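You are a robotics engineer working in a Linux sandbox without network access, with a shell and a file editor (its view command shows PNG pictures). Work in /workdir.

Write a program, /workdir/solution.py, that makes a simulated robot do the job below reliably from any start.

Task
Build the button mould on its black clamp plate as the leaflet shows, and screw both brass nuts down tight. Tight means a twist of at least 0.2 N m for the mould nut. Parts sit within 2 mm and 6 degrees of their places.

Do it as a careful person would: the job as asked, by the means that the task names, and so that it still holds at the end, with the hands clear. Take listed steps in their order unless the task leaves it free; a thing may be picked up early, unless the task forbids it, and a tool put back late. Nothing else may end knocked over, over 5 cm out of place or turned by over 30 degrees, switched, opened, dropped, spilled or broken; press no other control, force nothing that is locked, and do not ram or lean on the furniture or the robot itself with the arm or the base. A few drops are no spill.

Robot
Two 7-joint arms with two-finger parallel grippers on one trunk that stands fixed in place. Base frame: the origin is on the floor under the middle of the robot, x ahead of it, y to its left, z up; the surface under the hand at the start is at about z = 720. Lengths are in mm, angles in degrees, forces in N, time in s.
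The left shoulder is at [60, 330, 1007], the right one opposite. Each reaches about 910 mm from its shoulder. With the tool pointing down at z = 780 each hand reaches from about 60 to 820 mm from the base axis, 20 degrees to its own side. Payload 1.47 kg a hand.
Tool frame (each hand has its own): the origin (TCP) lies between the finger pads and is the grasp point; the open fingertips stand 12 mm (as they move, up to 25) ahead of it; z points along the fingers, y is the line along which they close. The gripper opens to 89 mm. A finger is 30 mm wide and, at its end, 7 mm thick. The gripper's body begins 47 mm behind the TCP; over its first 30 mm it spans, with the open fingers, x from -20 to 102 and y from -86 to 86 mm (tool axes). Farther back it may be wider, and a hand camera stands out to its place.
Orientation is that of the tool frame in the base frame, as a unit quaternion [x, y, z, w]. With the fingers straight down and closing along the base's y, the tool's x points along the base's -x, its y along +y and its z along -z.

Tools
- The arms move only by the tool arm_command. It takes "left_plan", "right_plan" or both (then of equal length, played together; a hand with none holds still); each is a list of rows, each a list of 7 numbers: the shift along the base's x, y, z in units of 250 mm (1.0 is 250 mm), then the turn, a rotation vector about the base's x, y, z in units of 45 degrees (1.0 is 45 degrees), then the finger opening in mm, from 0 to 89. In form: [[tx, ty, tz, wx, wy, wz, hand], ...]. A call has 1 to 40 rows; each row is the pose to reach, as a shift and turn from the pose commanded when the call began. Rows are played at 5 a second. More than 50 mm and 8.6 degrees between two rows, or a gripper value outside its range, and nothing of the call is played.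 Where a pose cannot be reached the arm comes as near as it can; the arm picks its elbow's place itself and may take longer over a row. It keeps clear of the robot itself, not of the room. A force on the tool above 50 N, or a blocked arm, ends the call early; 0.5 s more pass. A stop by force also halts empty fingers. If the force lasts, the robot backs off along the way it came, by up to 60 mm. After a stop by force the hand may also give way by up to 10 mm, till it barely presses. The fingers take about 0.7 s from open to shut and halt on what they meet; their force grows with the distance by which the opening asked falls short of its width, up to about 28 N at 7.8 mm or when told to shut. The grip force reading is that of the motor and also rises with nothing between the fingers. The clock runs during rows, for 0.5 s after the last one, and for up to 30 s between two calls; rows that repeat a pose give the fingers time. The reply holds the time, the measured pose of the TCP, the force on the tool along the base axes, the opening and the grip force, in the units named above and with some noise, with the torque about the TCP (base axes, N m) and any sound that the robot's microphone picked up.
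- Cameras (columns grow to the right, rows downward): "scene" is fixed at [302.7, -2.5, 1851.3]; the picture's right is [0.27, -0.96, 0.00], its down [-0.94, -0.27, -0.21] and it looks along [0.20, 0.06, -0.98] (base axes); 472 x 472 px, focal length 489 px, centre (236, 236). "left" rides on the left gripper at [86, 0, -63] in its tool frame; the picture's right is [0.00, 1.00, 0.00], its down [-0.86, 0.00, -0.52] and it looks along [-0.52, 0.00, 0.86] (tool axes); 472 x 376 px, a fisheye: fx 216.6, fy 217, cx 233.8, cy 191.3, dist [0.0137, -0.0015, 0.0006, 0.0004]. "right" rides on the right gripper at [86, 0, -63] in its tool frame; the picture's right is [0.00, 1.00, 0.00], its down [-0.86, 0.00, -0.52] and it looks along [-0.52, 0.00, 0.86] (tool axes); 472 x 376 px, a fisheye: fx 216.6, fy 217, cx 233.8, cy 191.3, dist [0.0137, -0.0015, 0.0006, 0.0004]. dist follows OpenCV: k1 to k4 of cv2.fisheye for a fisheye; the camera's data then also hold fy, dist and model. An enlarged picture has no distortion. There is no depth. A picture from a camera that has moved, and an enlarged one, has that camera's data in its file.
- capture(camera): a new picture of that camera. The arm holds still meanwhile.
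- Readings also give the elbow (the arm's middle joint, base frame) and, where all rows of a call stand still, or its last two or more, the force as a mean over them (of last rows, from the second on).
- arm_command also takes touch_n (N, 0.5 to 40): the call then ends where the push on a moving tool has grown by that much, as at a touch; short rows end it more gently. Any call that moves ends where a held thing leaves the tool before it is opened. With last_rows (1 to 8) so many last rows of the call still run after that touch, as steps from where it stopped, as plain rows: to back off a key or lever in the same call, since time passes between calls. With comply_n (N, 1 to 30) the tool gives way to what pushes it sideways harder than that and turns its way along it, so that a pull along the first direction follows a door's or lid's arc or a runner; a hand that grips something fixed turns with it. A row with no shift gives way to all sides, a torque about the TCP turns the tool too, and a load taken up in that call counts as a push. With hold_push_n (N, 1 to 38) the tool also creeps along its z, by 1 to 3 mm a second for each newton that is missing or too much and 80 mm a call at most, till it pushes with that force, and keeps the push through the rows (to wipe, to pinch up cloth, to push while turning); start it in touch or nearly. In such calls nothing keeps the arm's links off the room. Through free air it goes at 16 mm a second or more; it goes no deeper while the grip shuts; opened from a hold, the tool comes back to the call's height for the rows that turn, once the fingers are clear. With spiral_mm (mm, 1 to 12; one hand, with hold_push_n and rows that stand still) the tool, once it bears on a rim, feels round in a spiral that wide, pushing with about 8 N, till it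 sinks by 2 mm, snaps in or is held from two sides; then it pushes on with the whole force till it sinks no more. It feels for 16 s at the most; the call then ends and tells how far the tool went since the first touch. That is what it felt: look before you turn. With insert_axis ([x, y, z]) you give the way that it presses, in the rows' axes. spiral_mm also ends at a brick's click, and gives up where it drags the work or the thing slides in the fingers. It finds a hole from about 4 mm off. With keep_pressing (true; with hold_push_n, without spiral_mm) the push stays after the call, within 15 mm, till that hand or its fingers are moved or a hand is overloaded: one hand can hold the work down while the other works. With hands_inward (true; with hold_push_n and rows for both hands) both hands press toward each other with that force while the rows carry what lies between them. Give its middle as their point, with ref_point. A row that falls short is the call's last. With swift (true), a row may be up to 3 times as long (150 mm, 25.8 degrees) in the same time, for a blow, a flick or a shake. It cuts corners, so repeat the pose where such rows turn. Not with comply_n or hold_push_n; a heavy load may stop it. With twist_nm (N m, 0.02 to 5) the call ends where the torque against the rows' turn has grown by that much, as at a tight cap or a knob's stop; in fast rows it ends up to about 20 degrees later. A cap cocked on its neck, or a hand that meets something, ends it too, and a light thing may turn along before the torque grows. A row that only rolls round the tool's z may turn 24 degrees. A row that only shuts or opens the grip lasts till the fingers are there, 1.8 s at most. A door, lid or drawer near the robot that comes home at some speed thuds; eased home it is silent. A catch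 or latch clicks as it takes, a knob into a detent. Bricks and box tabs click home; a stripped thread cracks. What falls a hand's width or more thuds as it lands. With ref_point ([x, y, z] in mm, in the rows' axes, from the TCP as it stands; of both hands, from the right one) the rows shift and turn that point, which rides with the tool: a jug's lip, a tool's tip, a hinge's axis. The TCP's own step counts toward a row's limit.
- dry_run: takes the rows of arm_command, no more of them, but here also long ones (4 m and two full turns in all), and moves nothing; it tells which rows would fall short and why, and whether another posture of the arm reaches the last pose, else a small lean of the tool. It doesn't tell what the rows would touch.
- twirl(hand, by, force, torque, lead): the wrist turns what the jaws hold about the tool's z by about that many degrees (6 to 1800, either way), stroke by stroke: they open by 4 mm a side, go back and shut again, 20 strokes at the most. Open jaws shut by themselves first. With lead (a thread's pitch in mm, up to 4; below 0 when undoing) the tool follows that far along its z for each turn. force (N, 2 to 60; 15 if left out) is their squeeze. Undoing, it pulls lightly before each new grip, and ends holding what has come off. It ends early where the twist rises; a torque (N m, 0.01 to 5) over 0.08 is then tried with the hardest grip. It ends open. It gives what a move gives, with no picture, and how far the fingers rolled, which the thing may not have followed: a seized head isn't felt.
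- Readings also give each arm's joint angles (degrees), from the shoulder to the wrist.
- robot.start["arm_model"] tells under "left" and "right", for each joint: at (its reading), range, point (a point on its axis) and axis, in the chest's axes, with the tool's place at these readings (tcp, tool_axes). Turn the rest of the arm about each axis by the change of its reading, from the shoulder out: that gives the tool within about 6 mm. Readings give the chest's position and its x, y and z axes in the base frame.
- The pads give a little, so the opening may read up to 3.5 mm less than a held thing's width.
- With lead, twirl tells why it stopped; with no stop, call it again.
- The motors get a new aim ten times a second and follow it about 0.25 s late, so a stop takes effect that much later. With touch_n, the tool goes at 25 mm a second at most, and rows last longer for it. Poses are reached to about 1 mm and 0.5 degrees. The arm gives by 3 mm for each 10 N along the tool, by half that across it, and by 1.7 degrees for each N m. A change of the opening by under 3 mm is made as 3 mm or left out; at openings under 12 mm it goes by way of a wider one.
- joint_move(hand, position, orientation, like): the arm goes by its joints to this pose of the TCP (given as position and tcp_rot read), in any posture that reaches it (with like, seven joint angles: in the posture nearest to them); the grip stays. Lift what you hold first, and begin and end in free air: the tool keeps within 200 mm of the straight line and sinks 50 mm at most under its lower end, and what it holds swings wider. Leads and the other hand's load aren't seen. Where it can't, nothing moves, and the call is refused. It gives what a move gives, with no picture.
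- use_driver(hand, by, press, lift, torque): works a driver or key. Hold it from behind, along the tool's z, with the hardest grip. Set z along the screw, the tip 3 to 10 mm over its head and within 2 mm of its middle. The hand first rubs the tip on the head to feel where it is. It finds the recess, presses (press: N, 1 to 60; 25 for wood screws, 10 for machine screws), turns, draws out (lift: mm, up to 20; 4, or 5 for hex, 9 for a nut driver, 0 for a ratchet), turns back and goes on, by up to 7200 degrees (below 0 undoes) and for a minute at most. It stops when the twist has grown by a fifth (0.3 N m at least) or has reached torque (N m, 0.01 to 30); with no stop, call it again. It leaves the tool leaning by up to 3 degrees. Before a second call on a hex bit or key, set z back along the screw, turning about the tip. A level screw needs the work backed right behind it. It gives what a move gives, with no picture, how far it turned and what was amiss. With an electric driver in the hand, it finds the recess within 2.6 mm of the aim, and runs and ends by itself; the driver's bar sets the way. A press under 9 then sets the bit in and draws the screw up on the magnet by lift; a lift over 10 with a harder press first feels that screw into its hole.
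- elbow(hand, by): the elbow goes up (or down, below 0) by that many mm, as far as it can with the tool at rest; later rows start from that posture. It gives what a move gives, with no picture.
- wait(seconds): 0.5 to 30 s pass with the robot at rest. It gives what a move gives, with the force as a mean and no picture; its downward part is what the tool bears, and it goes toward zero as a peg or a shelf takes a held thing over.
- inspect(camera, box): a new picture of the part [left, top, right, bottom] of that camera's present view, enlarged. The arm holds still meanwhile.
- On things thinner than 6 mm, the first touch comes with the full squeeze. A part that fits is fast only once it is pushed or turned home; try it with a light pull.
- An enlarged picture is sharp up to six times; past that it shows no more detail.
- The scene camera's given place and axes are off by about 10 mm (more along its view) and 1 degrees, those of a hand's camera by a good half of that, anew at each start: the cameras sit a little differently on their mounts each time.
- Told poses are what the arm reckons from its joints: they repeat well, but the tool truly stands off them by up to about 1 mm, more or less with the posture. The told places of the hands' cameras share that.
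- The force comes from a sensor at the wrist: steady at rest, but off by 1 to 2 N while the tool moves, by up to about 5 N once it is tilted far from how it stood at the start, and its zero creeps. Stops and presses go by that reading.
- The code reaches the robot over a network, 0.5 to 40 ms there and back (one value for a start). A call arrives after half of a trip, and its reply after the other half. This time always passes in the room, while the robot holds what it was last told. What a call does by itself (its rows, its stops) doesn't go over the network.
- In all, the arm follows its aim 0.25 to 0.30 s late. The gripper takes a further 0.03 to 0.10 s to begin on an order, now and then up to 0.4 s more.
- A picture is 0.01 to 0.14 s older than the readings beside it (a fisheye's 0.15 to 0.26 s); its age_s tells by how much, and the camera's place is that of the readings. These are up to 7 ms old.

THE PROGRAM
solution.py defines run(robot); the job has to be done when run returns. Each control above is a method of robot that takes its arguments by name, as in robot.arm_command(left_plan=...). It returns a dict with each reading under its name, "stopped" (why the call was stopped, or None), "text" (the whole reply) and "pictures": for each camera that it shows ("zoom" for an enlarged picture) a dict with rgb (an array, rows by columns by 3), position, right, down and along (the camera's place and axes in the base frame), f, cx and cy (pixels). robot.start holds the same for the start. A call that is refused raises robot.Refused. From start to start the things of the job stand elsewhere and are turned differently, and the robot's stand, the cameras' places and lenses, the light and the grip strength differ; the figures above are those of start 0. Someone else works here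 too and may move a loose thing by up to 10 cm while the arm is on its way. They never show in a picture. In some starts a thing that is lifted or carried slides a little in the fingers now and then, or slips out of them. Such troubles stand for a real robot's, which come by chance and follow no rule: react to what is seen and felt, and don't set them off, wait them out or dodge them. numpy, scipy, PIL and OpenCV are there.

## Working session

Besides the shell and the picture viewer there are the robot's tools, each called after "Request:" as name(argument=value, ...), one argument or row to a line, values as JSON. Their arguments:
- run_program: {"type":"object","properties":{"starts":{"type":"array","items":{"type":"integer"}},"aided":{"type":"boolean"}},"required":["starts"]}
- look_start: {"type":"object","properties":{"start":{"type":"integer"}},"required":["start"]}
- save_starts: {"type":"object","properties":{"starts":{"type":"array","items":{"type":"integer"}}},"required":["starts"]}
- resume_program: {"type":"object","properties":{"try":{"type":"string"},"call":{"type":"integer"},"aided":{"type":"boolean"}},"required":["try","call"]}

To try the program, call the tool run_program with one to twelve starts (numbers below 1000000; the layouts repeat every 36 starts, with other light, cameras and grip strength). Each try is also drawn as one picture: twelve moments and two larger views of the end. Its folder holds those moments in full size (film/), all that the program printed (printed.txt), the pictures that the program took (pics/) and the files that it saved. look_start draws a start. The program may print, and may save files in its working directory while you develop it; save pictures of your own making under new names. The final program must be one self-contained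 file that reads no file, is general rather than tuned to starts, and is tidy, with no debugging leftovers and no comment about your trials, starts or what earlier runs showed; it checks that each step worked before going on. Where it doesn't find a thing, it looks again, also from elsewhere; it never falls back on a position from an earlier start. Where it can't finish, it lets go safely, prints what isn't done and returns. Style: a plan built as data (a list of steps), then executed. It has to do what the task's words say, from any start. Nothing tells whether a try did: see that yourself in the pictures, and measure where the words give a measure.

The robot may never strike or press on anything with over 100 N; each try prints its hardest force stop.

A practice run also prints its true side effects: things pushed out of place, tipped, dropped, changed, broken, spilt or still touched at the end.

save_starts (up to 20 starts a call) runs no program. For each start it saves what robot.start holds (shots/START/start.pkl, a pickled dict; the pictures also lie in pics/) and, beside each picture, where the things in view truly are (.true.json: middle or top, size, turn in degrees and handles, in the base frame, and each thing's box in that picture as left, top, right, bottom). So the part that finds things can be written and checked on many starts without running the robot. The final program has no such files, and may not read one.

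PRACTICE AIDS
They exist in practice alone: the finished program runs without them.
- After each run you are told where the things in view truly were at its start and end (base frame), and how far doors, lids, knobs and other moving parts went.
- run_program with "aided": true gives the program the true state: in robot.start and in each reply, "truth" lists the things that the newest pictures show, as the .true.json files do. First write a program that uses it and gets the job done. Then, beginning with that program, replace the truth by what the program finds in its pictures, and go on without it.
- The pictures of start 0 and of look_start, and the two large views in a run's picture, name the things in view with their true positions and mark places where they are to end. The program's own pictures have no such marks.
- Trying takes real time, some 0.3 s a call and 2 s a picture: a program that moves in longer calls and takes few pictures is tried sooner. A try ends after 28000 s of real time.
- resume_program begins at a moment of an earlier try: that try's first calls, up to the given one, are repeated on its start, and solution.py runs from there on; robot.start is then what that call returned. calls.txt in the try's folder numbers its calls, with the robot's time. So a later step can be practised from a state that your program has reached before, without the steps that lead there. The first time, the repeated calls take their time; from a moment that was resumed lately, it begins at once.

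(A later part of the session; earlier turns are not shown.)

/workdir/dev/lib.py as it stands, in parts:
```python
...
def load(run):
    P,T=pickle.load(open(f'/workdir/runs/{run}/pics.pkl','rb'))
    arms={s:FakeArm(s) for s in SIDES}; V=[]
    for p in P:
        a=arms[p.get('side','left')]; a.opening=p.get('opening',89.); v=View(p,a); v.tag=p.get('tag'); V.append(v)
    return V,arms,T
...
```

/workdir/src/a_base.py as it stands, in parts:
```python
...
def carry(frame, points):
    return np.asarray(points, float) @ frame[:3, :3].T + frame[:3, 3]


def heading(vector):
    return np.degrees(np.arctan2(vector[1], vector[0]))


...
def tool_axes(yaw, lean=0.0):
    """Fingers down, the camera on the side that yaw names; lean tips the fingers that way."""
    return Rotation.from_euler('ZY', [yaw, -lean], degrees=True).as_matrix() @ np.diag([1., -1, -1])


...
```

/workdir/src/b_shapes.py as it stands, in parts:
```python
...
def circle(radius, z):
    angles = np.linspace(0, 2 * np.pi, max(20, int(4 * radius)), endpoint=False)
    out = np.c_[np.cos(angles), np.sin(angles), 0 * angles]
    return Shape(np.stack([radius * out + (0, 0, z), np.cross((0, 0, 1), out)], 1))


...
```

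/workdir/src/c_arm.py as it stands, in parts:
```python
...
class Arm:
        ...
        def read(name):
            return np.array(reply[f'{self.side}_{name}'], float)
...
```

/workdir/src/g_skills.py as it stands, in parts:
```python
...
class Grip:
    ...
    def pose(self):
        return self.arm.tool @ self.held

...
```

```bash
cd /workdir; cat src/g_skills.py; cat dev/hooks.py dev/build.py dev/ed.py dev/mont.py dev/lib.py
```

```text
# ------------------------------------------------------------------------------------ skills

TIGHT, AIMED_TWIST, PITCH = 0.24, 0.3, 1.25


class Grip:
    """A part in the fingers."""

    def __init__(self, arm, thing):
        self.arm, self.thing, self.kind = arm, thing, thing.kind
        self.held = inv(arm.tool) @ thing.pose

    @property
    def pose(self):
        return self.arm.tool @ self.held

    def tool_for(self, place):
        return place @ inv(self.held)

    def measure(self):
        """Looks how the part sits in the fingers."""
        view = self.arm.look(grown(carry(self.pose, self.kind.shape.edges[:, 0]), 12))
        guess, turns = view.tool @ self.held, bool(self.kind.symmetry)
        found, share = fit([view], self.kind.shape, guess, [1, 1, 0, 0, 0, 2 * turns], 2)
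        slid, share2 = fit([view], self.kind.shape, guess, [2, .3, 3, .3, 3, turns], 5)
        log('  in hand', untwist(inv(guess) @ found)[[0, 1, 5]], round(share, 2), 'free', untwist(inv(guess) @ slid), round(share2, 2), self.arm.opening); show(view, 'hand', (self.kind.shape, found))  #DEV
        if gap(found, guess) > 1.5 or share < 0.7 * share2:
            log('  SLID?'); show(view, 'slid', (self.kind.shape, slid))  #DEV
            found, share = slid, share2
        if share < 0.3:
            raise Trouble(f'the {self.kind.name} is not in the fingers as it should be')
        self.held = inv(view.tool) @ found


def look_down(bench, arm, thing, tool, height=TRAVEL_Z, margin=20, **options):
    """A view from straight above a thing, with the hand turned as in that pose."""
    yaw = heading(tool[:, 0])
    above = overhead(thing.top + carry(upright(0, 0, 0, yaw), (thing.kind.size / 3, 0, 0)), 0, yaw, lean_of(tool))
    above[2, 3] = max(height, thing.top[2] + 60)
    bench.fly(arm, bench.pulled_back(arm, above), height, rest=3, **options)
    return arm.look(grown(thing.shape.edges[:, 0], margin))


def fetch(bench, move):
    """Finds a part exactly, takes it and lifts it."""
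    arm, thing, kind = move.arm, move.thing, move.thing.kind
    bench.use(arm)
    thing.pose, near = move.start, bench.near(thing, arm)
    view = look_down(bench, arm, thing, thing.pose @ move.hold, opening=89)
    share = settle([view], thing, 4, near)
    log('  overhead', untwist(inv(move.start) @ thing.pose)[[0, 1, 5]], round(share, 2)); show(view, 'over', (kind.shape, thing.pose)); v1 = view  #DEV
    if share < 0.45:
        raise Trouble(f'the {kind.name} is not where it was')
    first = thing.pose
    bench.fly(arm, raised(first @ move.hold, kind.height - kind.tips + 10), opening=move.width + PLAY)
    view = arm.look(grown(thing.shape.edges[:, 0], 8))
    share = settle([view], thing, 2, near)
    j, js = fit([v1, view], kind.shape, first, [2, 2, 2, 0, 0, bool(kind.symmetry)], 2, near)  #DEV
    log('  hover', untwist(inv(first) @ thing.pose)[[0, 1, 5]], round(share, 2), 'joint', untwist(inv(first) @ j)[:3], round(js, 2)); show(view, 'hover', (kind.shape, thing.pose))  #DEV
    if share < 0.35 or gap(first, thing.pose) > 3:
        raise Trouble(f'the {kind.name} has moved')
    tool = thing.pose @ move.hold
    ray = thing.top - view.camera[:3, 3]
    ray /= ray[2]
    thing.pose = pose(ray * ((first - thing.pose)[:2, 3] @ ray[:2]) / (ray @ ray)) @ thing.pose
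    if arm.go(tool, step=3, touch_n=4):
        log('  TOUCH at grip', untwist(inv(tool) @ arm.tool), arm.force)  #DEV
        arm.move(raised(arm.aim, 1.5))
        if arm.tool[2, 3] > tool[2, 3] + 3.5:
            raise Trouble(f'something is in the way of the fingers at the {kind.name}')
    arm.fingers(0)
    log('  shut', arm.opening, untwist(inv(tool) @ arm.tool), arm.force, arm.moment)  #DEV
    if not -4.5 < arm.opening - move.width < 2:
        raise Trouble(f'the fingers missed the {kind.name}')
    bench.grip = Grip(arm, thing)
    bench.loose.remove(thing)
    bench.grip.measure()
    arm.move(raised(arm.aim, 15), step=5, rest=0)
    return bench.grip


def carrying_height(grip, place):
    return CARRY_Z + grip.tool_for(place)[2, 3] - place[2, 3]


def bring(bench, grip, place):
    """Carries a part over everything and down to a pose, and looks how it then sits."""
    bench.fly(grip.arm, grip.tool_for(place), carrying_height(grip, place), rest=3)
    grip.measure()


def feel_round(arm):
    """Searches for the hole with a light push, and follows it down."""
    reply = arm.take(arm.robot.arm_command(**{f'{arm.side}_plan': [[0, 0, 0, 0, 0, 0, arm.asked]] * 2},
                                           hold_push_n=6, spiral_mm=3, insert_axis=[0, 0, -1]))
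    log('    spiral', str(reply['stopped'])[30:90])  #DEV
    arm.aim = arm.tool


def lower(arm, tool, enough=2.0):
    """Goes down to a pose, feeling round where the part catches; gives the height that is left."""
    for _ in range(3):
        stopped = arm.go(raised(arm.aim, tool[2, 3] - 3 - arm.aim[2, 3]), step=1.3, touch_n=6, rest=0)
        log('    down', (arm.tool - tool)[:3, 3], arm.force, arm.moment, bool(stopped))  #DEV
        if arm.tool[2, 3] - tool[2, 3] < enough:
            break
        feel_round(arm)
        log('    felt', (arm.tool - tool)[:3, 3], arm.force, arm.moment)  #DEV
        if arm.tool[2, 3] - tool[2, 3] < enough:
            break
    return arm.tool[2, 3] - tool[2, 3]


def let_go(bench):
    """Opens the fingers and lifts them off the part."""
    grip, bench.grip = bench.grip, None
    arm, kind = grip.arm, grip.kind
    grip.thing.pose = grip.pose
    arm.fingers(arm.opening + PLAY if arm.opening > arm.asked + 3 else arm.opening)
    arm.move(raised(arm.aim, kind.height - kind.tips + 10), step=6, rest=3)


def set_down(bench, grip, spot):
    bring(bench, grip, raised(spot, 10))
    tool = grip.tool_for(spot)
    grip.arm.go(raised(tool, 5))
    grip.arm.go(raised(tool, -4), step=1.3, touch_n=3, rest=0)
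    log('    set down', (grip.arm.tool - tool)[:3, 3], grip.arm.force)  #DEV
    let_go(bench)
    grip.thing.pose = upright(*grip.thing.pose[:2, 3], yaw=heading(grip.thing.pose[:, 0]))
    bench.loose.append(grip.thing)


def insert(bench, grip, step, seat):
    """Lowers a held part to its seat, or a nut onto its thread."""
    arm, kind = grip.arm, grip.kind
    rise, clamp = step.entry - step.seat[2], bench.clamp[arm]
    place = clamp @ seat
    view = look_down(bench, arm, Thing(kind, place), grip.tool_for(place), carrying_height(grip, place), 40)
    hiding = kind.shape.moved(grip.pose)
    found, share = fit([view], bench.mould, clamp, [1, 1, 0, 0, 0, .3], 2.5, hiding)
    log('  mould', untwist(inv(clamp) @ found)[[0, 1, 5]], round(share, 2), 'at point', (found @ seat - place)[:2, 3]); show(view, 'mould', (bench.mould, found), hiding=hiding)  #DEV
    if share > 0.5:
        place = blend(place, found @ seat, 0.6)
    bring(bench, grip, raised(place, rise + 8))
    tool = grip.tool_for(place)
    arm.move(raised(tool, rise + 4))
    if lower(arm, tool, rise - 3 if kind is NUT else 2) > (rise - 3 if kind is NUT else 2):
        raise Trouble(f'the {kind.name} does not go in')


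def twist_of(arm):
    """Turns the nut between the open fingers as hard as they can; gives the twist that it bears."""
    start = arm.aim
    arm.fingers(0)
    idle = arm.moment[2]
    stopped = arm.play([start @ twist([0, 0, 0, 0, 0, 2 * i]) for i in range(1, 21)], twist_nm=AIMED_TWIST)
    borne = arm.moment[2] - idle
    log('  twist', idle, arm.moment, arm.force, untwist(inv(start) @ arm.tool), stopped)  #DEV
    arm.fingers(NUT.width + PLAY)
    arm.move(start)
    return borne


def screw_down(arm):
    for _ in range(6):
        reply = arm.take(arm.robot.twirl(hand=arm.side, by=1800, force=15, torque=0.07, lead=PITCH))
        log('  twirl', reply['fingers rolled'], reply['strokes'], reply['stopped'], arm.tool[:3, 3], arm.force, arm.moment, arm.opening)  #DEV
        arm.aim, arm.asked = arm.tool, arm.opening
        if reply['stopped']:
            for _ in range(4):
                if abs(twist_of(arm)) >= TIGHT:
                    return
    raise Trouble('the nut does not get tight')


def check(bench, arm, step, seat):
    """Looks from two sides where the part has come to rest."""
    thing, tool = Thing(step.kind, bench.clamp[arm] @ seat), arm.aim
    views = [arm.look(grown(thing.shape.edges[:, 0], 10)), look_down(bench, arm, thing, tool)]
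    found, share = fit(views, step.kind.shape, thing.pose, [1.5, 1.5, 2, 1, 1, bool(step.kind.symmetry)], 3, bench.mould.moved(bench.clamp[arm]))
    log('  check', untwist(inv(thing.pose) @ found), round(share, 2)); show(views[0], 'check', (step.kind.shape, found), hiding=bench.mould.moved(bench.clamp[arm]))  #DEV
    bench.mould += step.kind.shape.moved(seat)


def choose(bench, step):
    """The move that does a step, after shifting whatever has to be shifted for it."""
    for _ in range(4):
        things = [thing for thing in bench.loose if thing.kind is step.kind]
        if not things:
            raise Trouble(f'no {step.kind.name} was found')
        move = best_move(bench, things, lambda arm: [bench.clamp[arm] @ pose(step.seat)],
                         CARRY_Z - TABLE - step.seat[2], (0,) if step.kind is NUT else LEANS)
        if move.cost < 20:
            return move
        shift = min((best_shift(bench, thing) for thing in things), key=lambda move: move.cost)
        if move.cost < shift.cost + 10:
            return move
        if shift.arm is None:
            others = sorted(bench.loose, key=lambda other: other.shape.distance(things[0].shape.skin()).min())[1:3]
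            shift = min((best_shift(bench, other) for other in others), key=lambda move: move.cost, default=shift)
        if shift.arm is None:
            break
        log('SHIFT', shift.thing.kind.name, shift.arm.side, round(move.cost, 1), round(shift.cost, 1), untwist(shift.start)[[0, 1, 5]], 'lean', round(lean_of(shift.hold)), 'to', untwist(shift.seat)[[0, 1, 5]])  #DEV
        set_down(bench, fetch(bench, shift), shift.seat)
    raise Trouble(f'no hand can get at the {step.kind.name}')


def carry_out(bench, step):
    move = choose(bench, step)
    arm = move.arm
    bench.last_seen = move.thing.pose
    log('STEP', step.kind.name, step.seat, arm.side, round(move.cost, 1), untwist(move.start)[[0, 1, 5]], 'lean', round(lean_of(move.hold)), 'hold', move.hold[:3, 3], 'yaw at seat', round(heading(move.seat[:, 0])))  #DEV
    seat = inv(bench.clamp[arm]) @ move.seat
    insert(bench, fetch(bench, move), step, seat)
    if step.kind is NUT:
        screw_down(arm)
    let_go(bench)
    check(bench, arm, step, seat)


def look_again(bench):
    """Round the place of the trouble first, then over the whole table."""
    point = bench.last_seen[:2, 3]
    arm = bench.arms[int(point[1] < 0)]
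    bench.use(arm)
    bench.take_stock(bench.scan(arm, point), point - 150, point + 150)
    if len(bench.loose) < len(bench.todo):
        bench.take_stock(bench.survey(), *WHOLE_TABLE)


def build(bench):
    while bench.todo:
        checkpoint(bench)  #DEV
        for attempt in range(3):
            try:
                carry_out(bench, bench.todo[0])
                break
            except Trouble as trouble:
                log('TROUBLE', trouble)  #DEV
                if bench.grip or attempt == 2:
                    raise
                look_again(bench)
        bench.todo.pop(0)


def run(robot):
    bench = Bench(robot)
    if not restore(bench):  #DEV
        bench.explore()
    build(bench)
    bench.use(None)


# ---- dev hooks
import json, os, pickle, time, traceback
np.set_printoptions(precision=2, suppress=True, linewidth=200)
CFG = json.loads('''@CFG@''')
LOGF = open('log.txt', 'w'); ST = dict(calls=0, clock=0.0, pics=0, truth=None, t0=time.time()); VIEWS = []
os.makedirs('ov', exist_ok=True)
def log(*a): print(f"[{ST['calls']} {ST['clock']:.0f}]", *a, file=LOGF, flush=True)
def show(view, tag, *items, hiding=Shape()):
    im = view.rgb.copy(); sc = 1.5
    im = cv2.resize(im, None, fx=sc, fy=sc, interpolation=cv2.INTER_CUBIC)
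    for sh, T in items:
        e = sh.visible(carry(inv(T), view.camera[:3, 3])); X = carry(T, e[:, 0]); X = X[view.clear(X, hiding)]
        for u in (view.pixels(carry(inv(view.camera), X)) + .5) * sc - .5:
            cv2.circle(im, (int(round(u[0] * 8)), int(round(u[1] * 8))), 5, (0, 255, 255), -1, cv2.LINE_AA, 3)
    cv2.imwrite(f"ov/{view.call:04d}_{tag}.jpg", im[..., ::-1], [cv2.IMWRITE_JPEG_QUALITY, 88])
_vi = View.__init__
def _view_init(self, picture, arm):
    _vi(self, picture, arm); self.call = ST['calls']
    VIEWS.append(dict({k: v for k, v in picture.items() if k != 'rgb'}, call=self.call, side=arm.side, opening=arm.opening, mount=arm.mount))
View.__init__ = _view_init
class Spy:
    def __init__(s, r): s.r = r; s.start = r.start
    def __getattr__(s, n):
        def call(**k):
            ST['calls'] += 1
            reply = getattr(s.r, n)(**k)
            ST['clock'] = reply.get('clock', ST['clock'])
            if reply.get('truth'): ST['truth'] = reply['truth']
            txt = reply['text']
            if reply.get('stopped') and 'as much as was asked' not in str(reply['stopped']) and 'bears again' not in str(reply['stopped']): log('    !stopped', n, reply['stopped'])
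            for key in reply:
                if 'sound' in key or 'heard' in key: log('    !sound', reply[key])
            print(ST['calls'], n, txt, file=RAW, flush=True)
            return reply
        return call
RAW = open('raw.txt', 'w')
KINDS = {k.name: k for k in [CLAMP, RACK, STAND, LEAFLET] + [s.kind for s in PLAN]}
def checkpoint(b):
    pickle.dump(dict(arms=[(a.mount, a.table_chroma, a.aim, a.asked, b.clamp[a], a.tool, a.opening, a.joints) for a in b.arms],
                     fixtures=[(t.kind.name, t.pose) for t in b.fixtures], loose=[(t.kind.name, t.pose) for t in b.loose],
                     done=len(PLAN) - len(b.todo), calls=ST['calls']), open(f"state_{len(PLAN) - len(b.todo):02d}.pkl", 'wb'))
    log('checkpoint', len(PLAN) - len(b.todo), 'real', round(time.time() - ST['t0']), 'cpu', round(time.process_time()))
    if len(PLAN) - len(b.todo) >= CFG.get('stop', 99): raise SystemError('dev stop')
def restore(b):
    if not CFG.get('state'): return False
    s = pickle.load(open(CFG['state'], 'rb'))
    for a, v in zip(b.arms, s['arms']): a.mount, a.table_chroma, a.aim, a.asked, b.clamp[a] = v[:5]
    b.fixtures = [Thing(KINDS[k], p) for k, p in s['fixtures']]; b.leaflet, b.rack = b.fixtures[:2]
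    b.loose = [Thing(KINDS[k], p) for k, p in s['loose']]; b.todo = PLAN[s['done']:]; ST['calls'] = s['calls']
    for st in PLAN[:s['done']]: b.mould = b.mould + st.kind.shape.moved(pose(st.seat))
    return True
_cal = Bench.calibrate
def _calibrate(self, arm, clamp):
    _cal(self, arm, clamp); log('calibrated', arm.side, untwist(arm.mount), untwist(self.clamp[arm]))
Bench.calibrate = _calibrate
_ts = Bench.take_stock
def _take_stock(self, *a):
    _ts(self, *a); log('stock', len(self.loose), 'of', len(self.todo), [(t.kind.name, *np.round(untwist(t.pose)[[0, 1, 5]]).astype(int).tolist()) for t in self.fixtures + self.loose])
Bench.take_stock = _take_stock
_run = run
def run(robot):
    if CFG.get('state'):
        s0 = pickle.load(open(os.path.dirname(CFG['state']) + '/start.pkl', 'rb'))
        for k in ('pictures', 'arm_model', 'chest position'): robot.start[k] = s0[k]
    pickle.dump(dict(robot.start), open('start.pkl', 'wb'))
    try: _run(Spy(robot))
    except Exception as e:
        log(traceback.format_exc()); print('EXC', repr(e))
        try: robot.inspect(camera='scene', box=[120, 100, 380, 360])
        except Exception: pass
    log('end real', round(time.time() - ST['t0']), 'cpu', round(time.process_time()))
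    pickle.dump(VIEWS, open('views.pkl', 'wb'))
"""build.py final | dev [json cfg]"""
import glob, sys, json, pickle
src = ''.join(open(f).read() for f in sorted(glob.glob('/workdir/src/*.py')))
if sys.argv[1] == 'final':
    out = ''.join(l for l in src.replace("    if not restore(bench):  #DEV\n    ", "").splitlines(True) if not l.rstrip().endswith('#DEV'))
else:
    cfg = json.loads(sys.argv[2]) if len(sys.argv) > 2 else {}
    out = src + open('/workdir/dev/hooks.py').read().replace('@CFG@', json.dumps(cfg))
    if cfg.get('state'): print('resume at call', pickle.load(open(cfg['state'], 'rb'))['calls'])
compile(out, 'solution.py', 'exec')
open('/workdir/solution.py', 'w').write(out); print(len(out.splitlines()), 'lines')
def sub(f,a,b):
    f='/workdir/src/'+f if not f.startswith(('/','dev')) else f
    s=open(f).read(); assert s.count(a)==1,(f,a,s.count(a)); open(f,'w').write(s.replace(a,b))
def cut(f,a,b,new):
    f='/workdir/src/'+f if not f.startswith(('/','dev')) else f
    s=open(f).read(); i=s.index(a); j=s.index(b,i+1) if b else len(s); open(f,'w').write(s[:i]+new+s[j:])
import sys, numpy as np
from PIL import Image, ImageDraw
def mont(files, out, cols=3, scale=1.0, label=True):
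    ims=[Image.open(f).convert('RGB') if isinstance(f,str) else Image.fromarray(f) for f in files]
    if scale!=1: ims=[i.resize((int(i.width*scale),int(i.height*scale)),Image.LANCZOS) for i in ims]
    w=max(i.width for i in ims); h=max(i.height for i in ims)
    rows=(len(ims)+cols-1)//cols
    M=Image.new('RGB',(w*min(cols,len(ims)),h*rows))
    for k,i in enumerate(ims):
        M.paste(i,((k%cols)*w,(k//cols)*h))
        if label and isinstance(files[k],str): ImageDraw.Draw(M).text(((k%cols)*w+3,(k//cols)*h+3),files[k].split('/')[-1],fill=(0,255,255))
    M.save(out)
if __name__=='__main__':
    mont(sys.argv[4:], sys.argv[1], int(sys.argv[2]), float(sys.argv[3]))
import glob,pickle,sys,time
sys.path.insert(0,'/workdir/dev')
from mont import mont
for f in sorted(glob.glob('/workdir/src/*.py')): exec(compile(open(f).read(),f,'exec'))
np.set_printoptions(precision=2,suppress=True,linewidth=170)
class FakeArm:
    def __init__(s,side): s.side=side; s.mount=np.eye(4); s.opening=89.
def load(run):
    P,T=pickle.load(open(f'/workdir/runs/{run}/pics.pkl','rb'))
    arms={s:FakeArm(s) for s in SIDES}; V=[]
    for p in P:
        a=arms[p.get('side','left')]; a.opening=p.get('opening',89.); v=View(p,a); v.tag=p.get('tag'); V.append(v)
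    return V,arms,T
def draw(v,items,scale=1.,hiding=Shape(),color=(0,255,255)):
    im=cv2.resize(v.rgb,None,fx=scale,fy=scale,interpolation=cv2.INTER_CUBIC)
    for sh,T in items:
        e=sh.visible(carry(inv(T),v.camera[:3,3])); X=carry(T,e[:,0]); X=X[v.clear(X,hiding)]
        for u in (v.pixels(carry(inv(v.camera),X))+.5)*scale-.5:
            cv2.circle(im,(int(round(u[0]*8)),int(round(u[1]*8))),5,color,-1,cv2.LINE_AA,3)
    return im
```

```bash
cd /workdir; ls runs; python dev/mont.py /tmp/m.png 2 1.0 runs/015_start16/pics/114_scene.png runs/015_start16/pics/119_scene.png runs/015_start16/pics/116_right.png runs/015_start16/pics/121_right.png; cat runs/014_start2/log.txt | cut -c1-220 | tail -60
```

```text
002_start0
003_start0
004_start0
005_start16
006_start0
007_start0
007_start13
008_start1
008_start2
008_start3
008_start4
008_start5
008_start6
008_start7
008_start8
009_start1
010_start1
011_start1
012_start1
013_start1
014_start2
014_start3
015_start16
[251 439]   overhead [ 0.87 -0.79 -0.14] 0.92
[254 446]   hover [-0.09  0.95  0.  ] 0.94 joint [-0.01  0.18  0.5 ] 0.75
[256 450]   shut 54.0 [ 0.02  0.11 -0.46  0.    0.    0.02] [-1.3  0.1  1. ] [0.19 0.03 0.03]
[257 450]   in hand [ 0.06 -0.23  0.07] 0.96 free [ 0.18 -0.24  0.39  0.01 -0.04  0.07] 0.96 54.0
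[260 454]   mould [-0.36 -0.1   0.08] 0.93 at point [ 0.1  -0.36]
[263 458]   in hand [ 0.03  0.01 -0.02] 0.97 free [ 0.13 -0.    0.34 -0.   -0.   -0.01] 0.98 54.0
[265 463]     down [ 0.52 -0.18 38.26] [ 0.1 -0.2 -1.5] [-0.12 -0.02  0.03] True
[266 483]     spiral 
[266 483]     felt [ 0.12  0.72 -0.74] [-7.2  1.3  5.3] [-0.05 -0.19 -0.13]
[271 489]   check [-0.31  0.08  0.56 -0.02 -0.06  0.12] 0.91
[271 489] checkpoint 9 real 412 cpu 37
[271 489] STEP core insert (17, 0, 60) right 2.1 [ 428.06 -146.03   30.  ] lean 0 hold [ 0.    0.   35.46] yaw at seat 60
[274 496]   overhead [-0.34 -0.34  0.  ] 1.0
[277 504]   hover [0.31 0.42 0.  ] 0.04 joint [ 0.02 -0.    0.44] 0.49
[277 504] TROUBLE the core insert has moved
[282 506] stock 8 of 9 [('leaflet', 831, -10, -90), ('pin rack', 735, 10, 90), ('wooden block', 736, -140, 0), ('locating ring', 609, -194, 0), ('cavity plate', 610, -319, 169), ('guide pillar', 571, 186, 0), ('guide pil
[324 531] stock 9 of 9 [('leaflet', 831, -10, -90), ('pin rack', 735, 10, 90), ('wooden block', 736, -140, 0), ('cavity plate', 610, -319, 169), ('locating ring', 609, -193, 0), ('mould nut', 379, -154, 0), ('sprue bush'
[324 531] STEP core insert (17, 0, 60) right 2.1 [ 378.8  -101.68   30.  ] lean 0 hold [ 0.    0.   35.46] yaw at seat 60
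[326 543]   overhead [-0.08 -0.39  0.  ] 1.0
[329 550]   hover [-0.41  0.06  0.  ] 0.93 joint [-0.    0.02  0.47] 0.96
[331 554]   shut 17.2 [-0.33 -0.1  -0.14 -0.36  0.02 -0.02] [ 0.2 -0.2  0.2] [ 0.01 -0.01  0.  ]
[332 554]   in hand [-0.06 -0.02 -0.  ] 1.0 free [-0.35 -0.02 -0.41  0.01 -0.46 -0.  ] 0.99 17.2
[335 558]   mould [0.6  0.15 0.16] 0.89 at point [-0.2  0.6]
[338 562]   in hand [-0.03  0.01 -0.  ] 0.88 free [-1.38  0.02 -1.15 -0.    0.25 -0.  ] 1.0 17.2
[340 568]     down [0.4  0.54 0.01] [-2.2 -1.8  4.6] [0.02 0.01 0.  ] False
[345 573]   check [ 0.44  0.57 -0.9  -0.11 -0.1   0.  ] 0.99
[345 573] checkpoint 10 real 494 cpu 46
[345 573] STEP core insert (-17, 0, 60) right 4.2 [ 756.21 -193.75   45.  ] lean 10 hold [-4.33  0.   37.69] yaw at seat 75
[347 577]   overhead [-0.22  0.66  0.  ] 1.0
[350 584]   hover [-0.22 -0.01  0.  ] 0.88 joint [-0.02 -0.01  0.24] 0.93
[352 587]   shut 17.2 [-0.06  0.18  0.28 -0.02 -0.07  0.01] [ 0.  -0.3 -0.1] [0.05 0.03 0.01]
[353 587]   in hand [ 0.22 -0.17  0.  ] 0.95 free [-0.49 -0.09 -1.1   0.02 -0.11 -0.  ] 0.95 17.2
[355 590]     !stopped arm_command stopped in row 3 (right hand): the held thing left the tool; the commanded pose is now the measured one
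[355 590] TROUBLE the right hand did not get there (stopped in row 3 (right hand): the held thing left the tool; the commanded pose is now the measured one)
[355 590] Traceback (most recent call last):
  File "solution.py", line 1254, in run
    try: _run(Spy(robot))
         ~~~~^^^^^^^^^^^^
  File "solution.py", line 1185, in run
    build(bench)
    ~~~~~^^^^^^^
  File "solution.py", line 1171, in build
    carry_out(bench, bench.todo[0])
    ~~~~~~~~~^^^^^^^^^^^^^^^^^^^^^^
  File "solution.py", line 1149, in carry_out
    insert(bench, fetch(bench, move), step, seat)
    ~~~~~~^^^^^^^^^^^^^^^^^^^^^^^^^^^^^^^^^^^^^^^
  File "solution.py", line 1073, in insert
    view = look_down(bench, arm, Thing(kind, place), grip.tool_for(place), carrying_height(grip, place), 40)
  File "solution.py", line 974, in look_down
    bench.fly(arm, bench.pulled_back(arm, above), height, rest=3, **options)
    ~~~~~~~~~^^^^^^^^^^^^^^^^^^^^^^^^^^^^^^^^^^^^^^^^^^^^^^^^^^^^^^^^^^^^^^^
  File "solution.py", line 722, in fly
    arm.move(*(self.pulled_back(arm, tool, 2) for tool in (up, *arm.line(up, over, 45))), **options)
    ~~~~~~~~^^^^^^^^^^^^^^^^^^^^^^^^^^^^^^^^^^^^^^^^^^^^^^^^^^^^^^^^^^^^^^^^^^^^^^^^^^^^^^^^^^^^^^^^
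  File "solution.py", line 436, in move
    raise Trouble(f'the {self.side} hand did not get there ({stopped or "out of reach"})')
<run_path>.Trouble: the right hand did not get there (stopped in row 3 (right hand): the held thing left the tool; the commanded pose is now the measured one)

[355 590] end real 506 cpu 47
```

View /tmp/m.png

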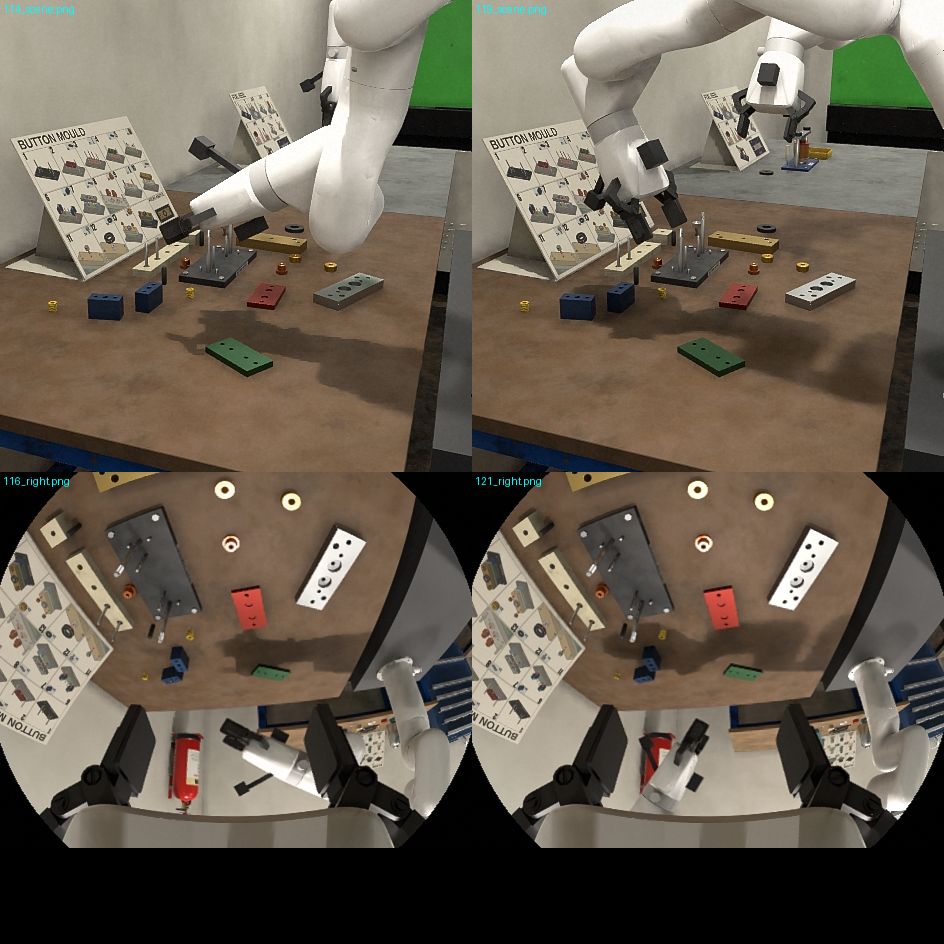

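```bash
cd /workdir; ls runs/015_start16 runs/015_start16/pics | head -40; tail -12 runs/015_start16/calls.txt | cut -c1-300; cat runs/015_start16/pics/114_scene.json; tail -5 runs/015_start16/printed.txt | cut -c1-600; grep -n "^355 \|^266 " -A14 runs/014_start2/raw.txt | cut -c1-260 | head -60; python - <<'E'
import pickle
s=pickle.load(open('/workdir/runs/014_start2/start.pkl','rb'))
print(s['arm_model']['left'])
E
```

```text
runs/015_start16:
calls.txt
film
film.png
log.txt
pics
printed.txt
solution.py

runs/015_start16/pics:
000_left.json
000_left.png
000_right.json
000_right.png
000_scene.json
000_scene.png
114_scene.json
114_scene.png
116_right.json
116_right.png
119_scene.json
119_scene.png
121_right.json
121_right.png
106 16.7 s dry_run
107 16.7 s dry_run
108 16.8 s dry_run
109 16.8 s dry_run
110 20.1 s arm_command
111 20.1 s capture
112 23.1 s arm_command
113 23.1 s capture
114 26.5 s arm_command
115 26.5 s capture
116 27.5 s arm_command
117 27.5 s capture
{"position": [165.2, 1123.6, 1170.8], "right": [-0.9439, -0.3303, 0.0], "down": [-0.0953, 0.2725, -0.9574], "along": [0.3162, -0.9037, -0.2887], "f": 648.4, "cx": 236.0, "cy": 236.0, "age_s": 0.084}3456:266 arm_command clock: 482.8
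3457-left_position: [610.4, 0.8, 796.6]
3458-left_tcp_rot: [0.708, -0.706, 0.006, 0.001]
3459-left_force: [-7.2, 1.3, 5.3]
3460-left_mean force: [0.29, 0.32, 1.88]
3461-left_moment: [-0.05, -0.19, -0.13]
3462-left_opening: 54.0
3463-left_gripper_force: 28.0
3464-left_joint angles: [17.0, 45.5, 18.8, 82.0, -16.1, 54.5, -50.2]
3465-left_elbow: [288.0, 243.0, 1177.1]
3466-right_position: [459.5, -460.0, 980.1]
3467-right_tcp_rot: [0.988, -0.156, 0.001, -0.001]
3468-right_force: [0.1, -0.5, -0.1]
3469-right_mean force: [-0.1, -0.39, -0.09]
3470-right_moment: [0.07, 0.02, 0.0]
--
4323:355 arm_command clock: 589.8
4324-left_position: [460.7, 460.2, 980.1]
4325-left_tcp_rot: [0.988, 0.155, 0.0, 0.001]
4326-left_force: [-0.2, 0.0, 0.3]
4327-left_moment: [-0.01, -0.02, 0.01]
4328-left_opening: 88.8
4329-left_gripper_force: 0.1
4330-left_joint angles: [-49.3, -11.2, 29.3, 125.1, 6.1, 64.7, -5.2]
4331-left_elbow: [72.0, 304.3, 1303.1]
4332-right_position: [751.9, -197.1, 870.8]
4333-right_tcp_rot: [0.92, 0.381, 0.08, -0.034]
4334-right_force: [0.0, 0.1, -0.6]
4335-right_moment: [0.0, 0.0, 0.0]
4336-right_opening: 0.0
4337-right_gripper_force: 22.6
{'at': [36.3, -23.67, -15.08, 118.48, -6.04, 84.48, -156.98], 'range': [[-175.0, 175.0], [-116.0, 118.0], [-175.0, 175.0], [-3.0, 181.0], [-175.0, 175.0], [-95.0, 178.0], [-175.0, 175.0]], 'point': [[60.0, 330.0, 0.0], [60.0, 330.0, 0.0], [-34.8, 399.6, 268.3], [10.7, 383.2, 288.7], [334.5, 254.5, 332.6], [334.5, 254.5, 332.6], [404.5, 224.8, 235.6]], 'axis': [[0.0, 0.0, -1.0], [0.592, 0.806, 0.0], [0.3236, -0.2377, -0.9159], [0.3795, 0.9193, -0.1045], [-0.9162, 0.3891, 0.0959], [0.3909, 0.9204, 0.0002], [-0.0003, -0.0001, 1.0]], 'slides': [False, False, False, False, False, False, False], 'tcp': [404.5, 224.8, 85.8], 'tool_axes': [[-1.0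, -0.0002, -0.0003], [-0.0002, 1.0, 0.0001], [0.0003, 0.0001, -1.0]]}
```

```bash
cd /workdir; tail -22 runs/015_start16/solution.py | cut -c1-250; tail -8 runs/015_start16/log.txt | cut -c1-700; sed -n 3470,3482p runs/014_start2/raw.txt | cut -c1-400; sed -n 4338,4348p runs/014_start2/raw.txt | cut -c1-400
```

```text
        bench.todo.pop(0)


def run(robot):
    f=open('log.txt','w'); np.set_printoptions(precision=0,suppress=True,linewidth=200)
    a=Arm(robot,'left'); b=Arm(robot,'right'); b.move(b.home); a.move(a.home); a.straighten(); b.straighten()
    first=True
    for lean in (60,68,-30):
      for x,y in ((380,330),(450,100),(550,250),(650,0),(700,400)):
        o=[]
        for roll in ((-90,-60,-30,0,30,60,90) if lean>0 else (-150,-120,-60,0,60,120,150)):
            P=np.array([x,y,750.]); T=pose(P,tool_axes(heading(P-a.shoulder)+roll,lean)); U=raised(T,150)
            ps=a.line(a.aim,U,45); ps=ps[::-1][::max(1,len(ps)//15)][::-1]+a.line(U,T,50); rows=[]; 
            for t in ps:
                turn=Rotation.from_matrix(t[:3,:3]@a.aim[:3,:3].T).as_rotvec(degrees=True); rows.append([*((t[:3,3]-a.aim[:3,3])/250),*(turn/45),89])
            try: r=robot.dry_run(left_plan=rows); txt=r['text']
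            except Exception as e: txt='EXC '+str(e); r={}
            if first: print(r.keys(),file=f); first=False
            print(lean,x,y,roll,round(a.roll(T)),round(a.spare_reach(T)),len(rows),txt[:230].replace('\n',' '),file=f)
    for lean,(x,y),roll in ((60,(550,250),0),(-30,(550,250),0)):
        P=np.array([x,y,900.]); T=pose(P,tool_axes(heading(P-a.shoulder)+roll,lean)); a.move(T); print(lean,a.joints,file=f); robot.capture(camera='scene')
        b.move(pose((480,-100,1000),tool_axes(-100,-25))); robot.capture(camera='right')
-30 700 400 -120 -110 129 20 every row is in reach
-30 700 400 -60 -51 7 13 left hand would fall short: row 10 (row 10: the arm is stretched; short by 7.0 mm and 2.0 degrees; another posture of the arm reaches the last pose)
-30 700 400 0 0 -53 9 left hand would fall short: row 5, 6, 7, 8, 9 (row 5: the arm is stretched; short by 10.0 mm and 1.0 degrees; no clear posture reaches the last pose from here; it does with the tool turned by [3.0, -30.0, 0.0] degrees about the ba
-30 700 400 60 51 7 11 left hand would fall short: row 8 (row 8: the arm is stretched; short by 9.0 mm and 2.0 degrees; another posture of the arm reaches the last pose)
-30 700 400 120 110 129 18 every row is in reach
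-30 700 400 150 143 172 21 every row is in reach
60 [-17.  13.  28. 158.   5. -51.  -8.]
-30 [ 8. 35.  2. 79. -1. 96.  1.]
right_moment: [0.07, 0.02, 0.0]
right_opening: 22.8
right_gripper_force: 0.1
right_joint angles: [-1.9, -10.2, -15.2, 125.4, -2.9, 64.4, 2.4]
right_elbow: [56.9, -344.1, 1304.0]
left joints allow a turn about the tool's z of: [140.0, -250.0]
the left tool went since the first touch: [-0.1, 0.6, -1.0]
chest position: [-0.2, -0.1, 1007.0]
chest axes: [[1.0, 0.0, 0.0002], [0.0, 1.0, 0.0], [-0.0002, 0.0, 1.0]]
267 arm_command clock: 484.9
left_position: [610.0, 1.0, 796.5]
left_tcp_rot: [0.708, -0.706, 0.006, 0.001]
left_force: [-0.4, 0.4, 0.4]
right_joint angles: [-6.8, 49.7, 26.5, 66.5, -16.4, 59.6, -27.9]
right_elbow: [315.0, -336.9, 1161.0]
right joints allow a turn about the tool's z of: [220.0, -160.0]
chest position: [0.1, -0.1, 1007.0]
chest axes: [[1.0, 0.0, -0.0001], [0.0, 1.0, 0.0], [0.0001, 0.0, 1.0]]
stopped in row 3 (right hand): the held thing left the tool; the commanded pose is now the measured one
```

```bash
cd /workdir; cat > /tmp/w.py <<'E'
exec(open('/workdir/dev/lib.py').read())
import json
c=json.load(open('/workdir/runs/015_start16/pics/114_scene.json'))
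im=cv2.imread('/workdir/runs/015_start16/pics/114_scene.png'); im=cv2.resize(im,None,fx=2,fy=2,interpolation=cv2.INTER_CUBIC)
R=np.array([c['right'],c['down'],c['along']])
def px(p):
    q=R@(np.array(p)-c['position']); return 2*(np.array([236,236])+c['f']*q[:2]/q[2]), 2*c['f']/q[2]
sh=np.array([60,330,1007.]); P=np.array([550,250,900.]); T=pose(P,tool_axes(heading(P-sh),60))
for q,r in (((0,0,0),3),((-76,0,-247),50),((-76,0,-247),3),((0,0,-247),45),((0,0,-150),40),((-41,0,-100),15)):
    u,s=px(carry(T,q)); cv2.circle(im,tuple(int(v) for v in u),int(r*s),(0,0,255),1,cv2.LINE_AA)
cv2.imwrite('/tmp/m.png',im[200:620,250:850])
E
python /tmp/w.py
```

```text
(no output)
```

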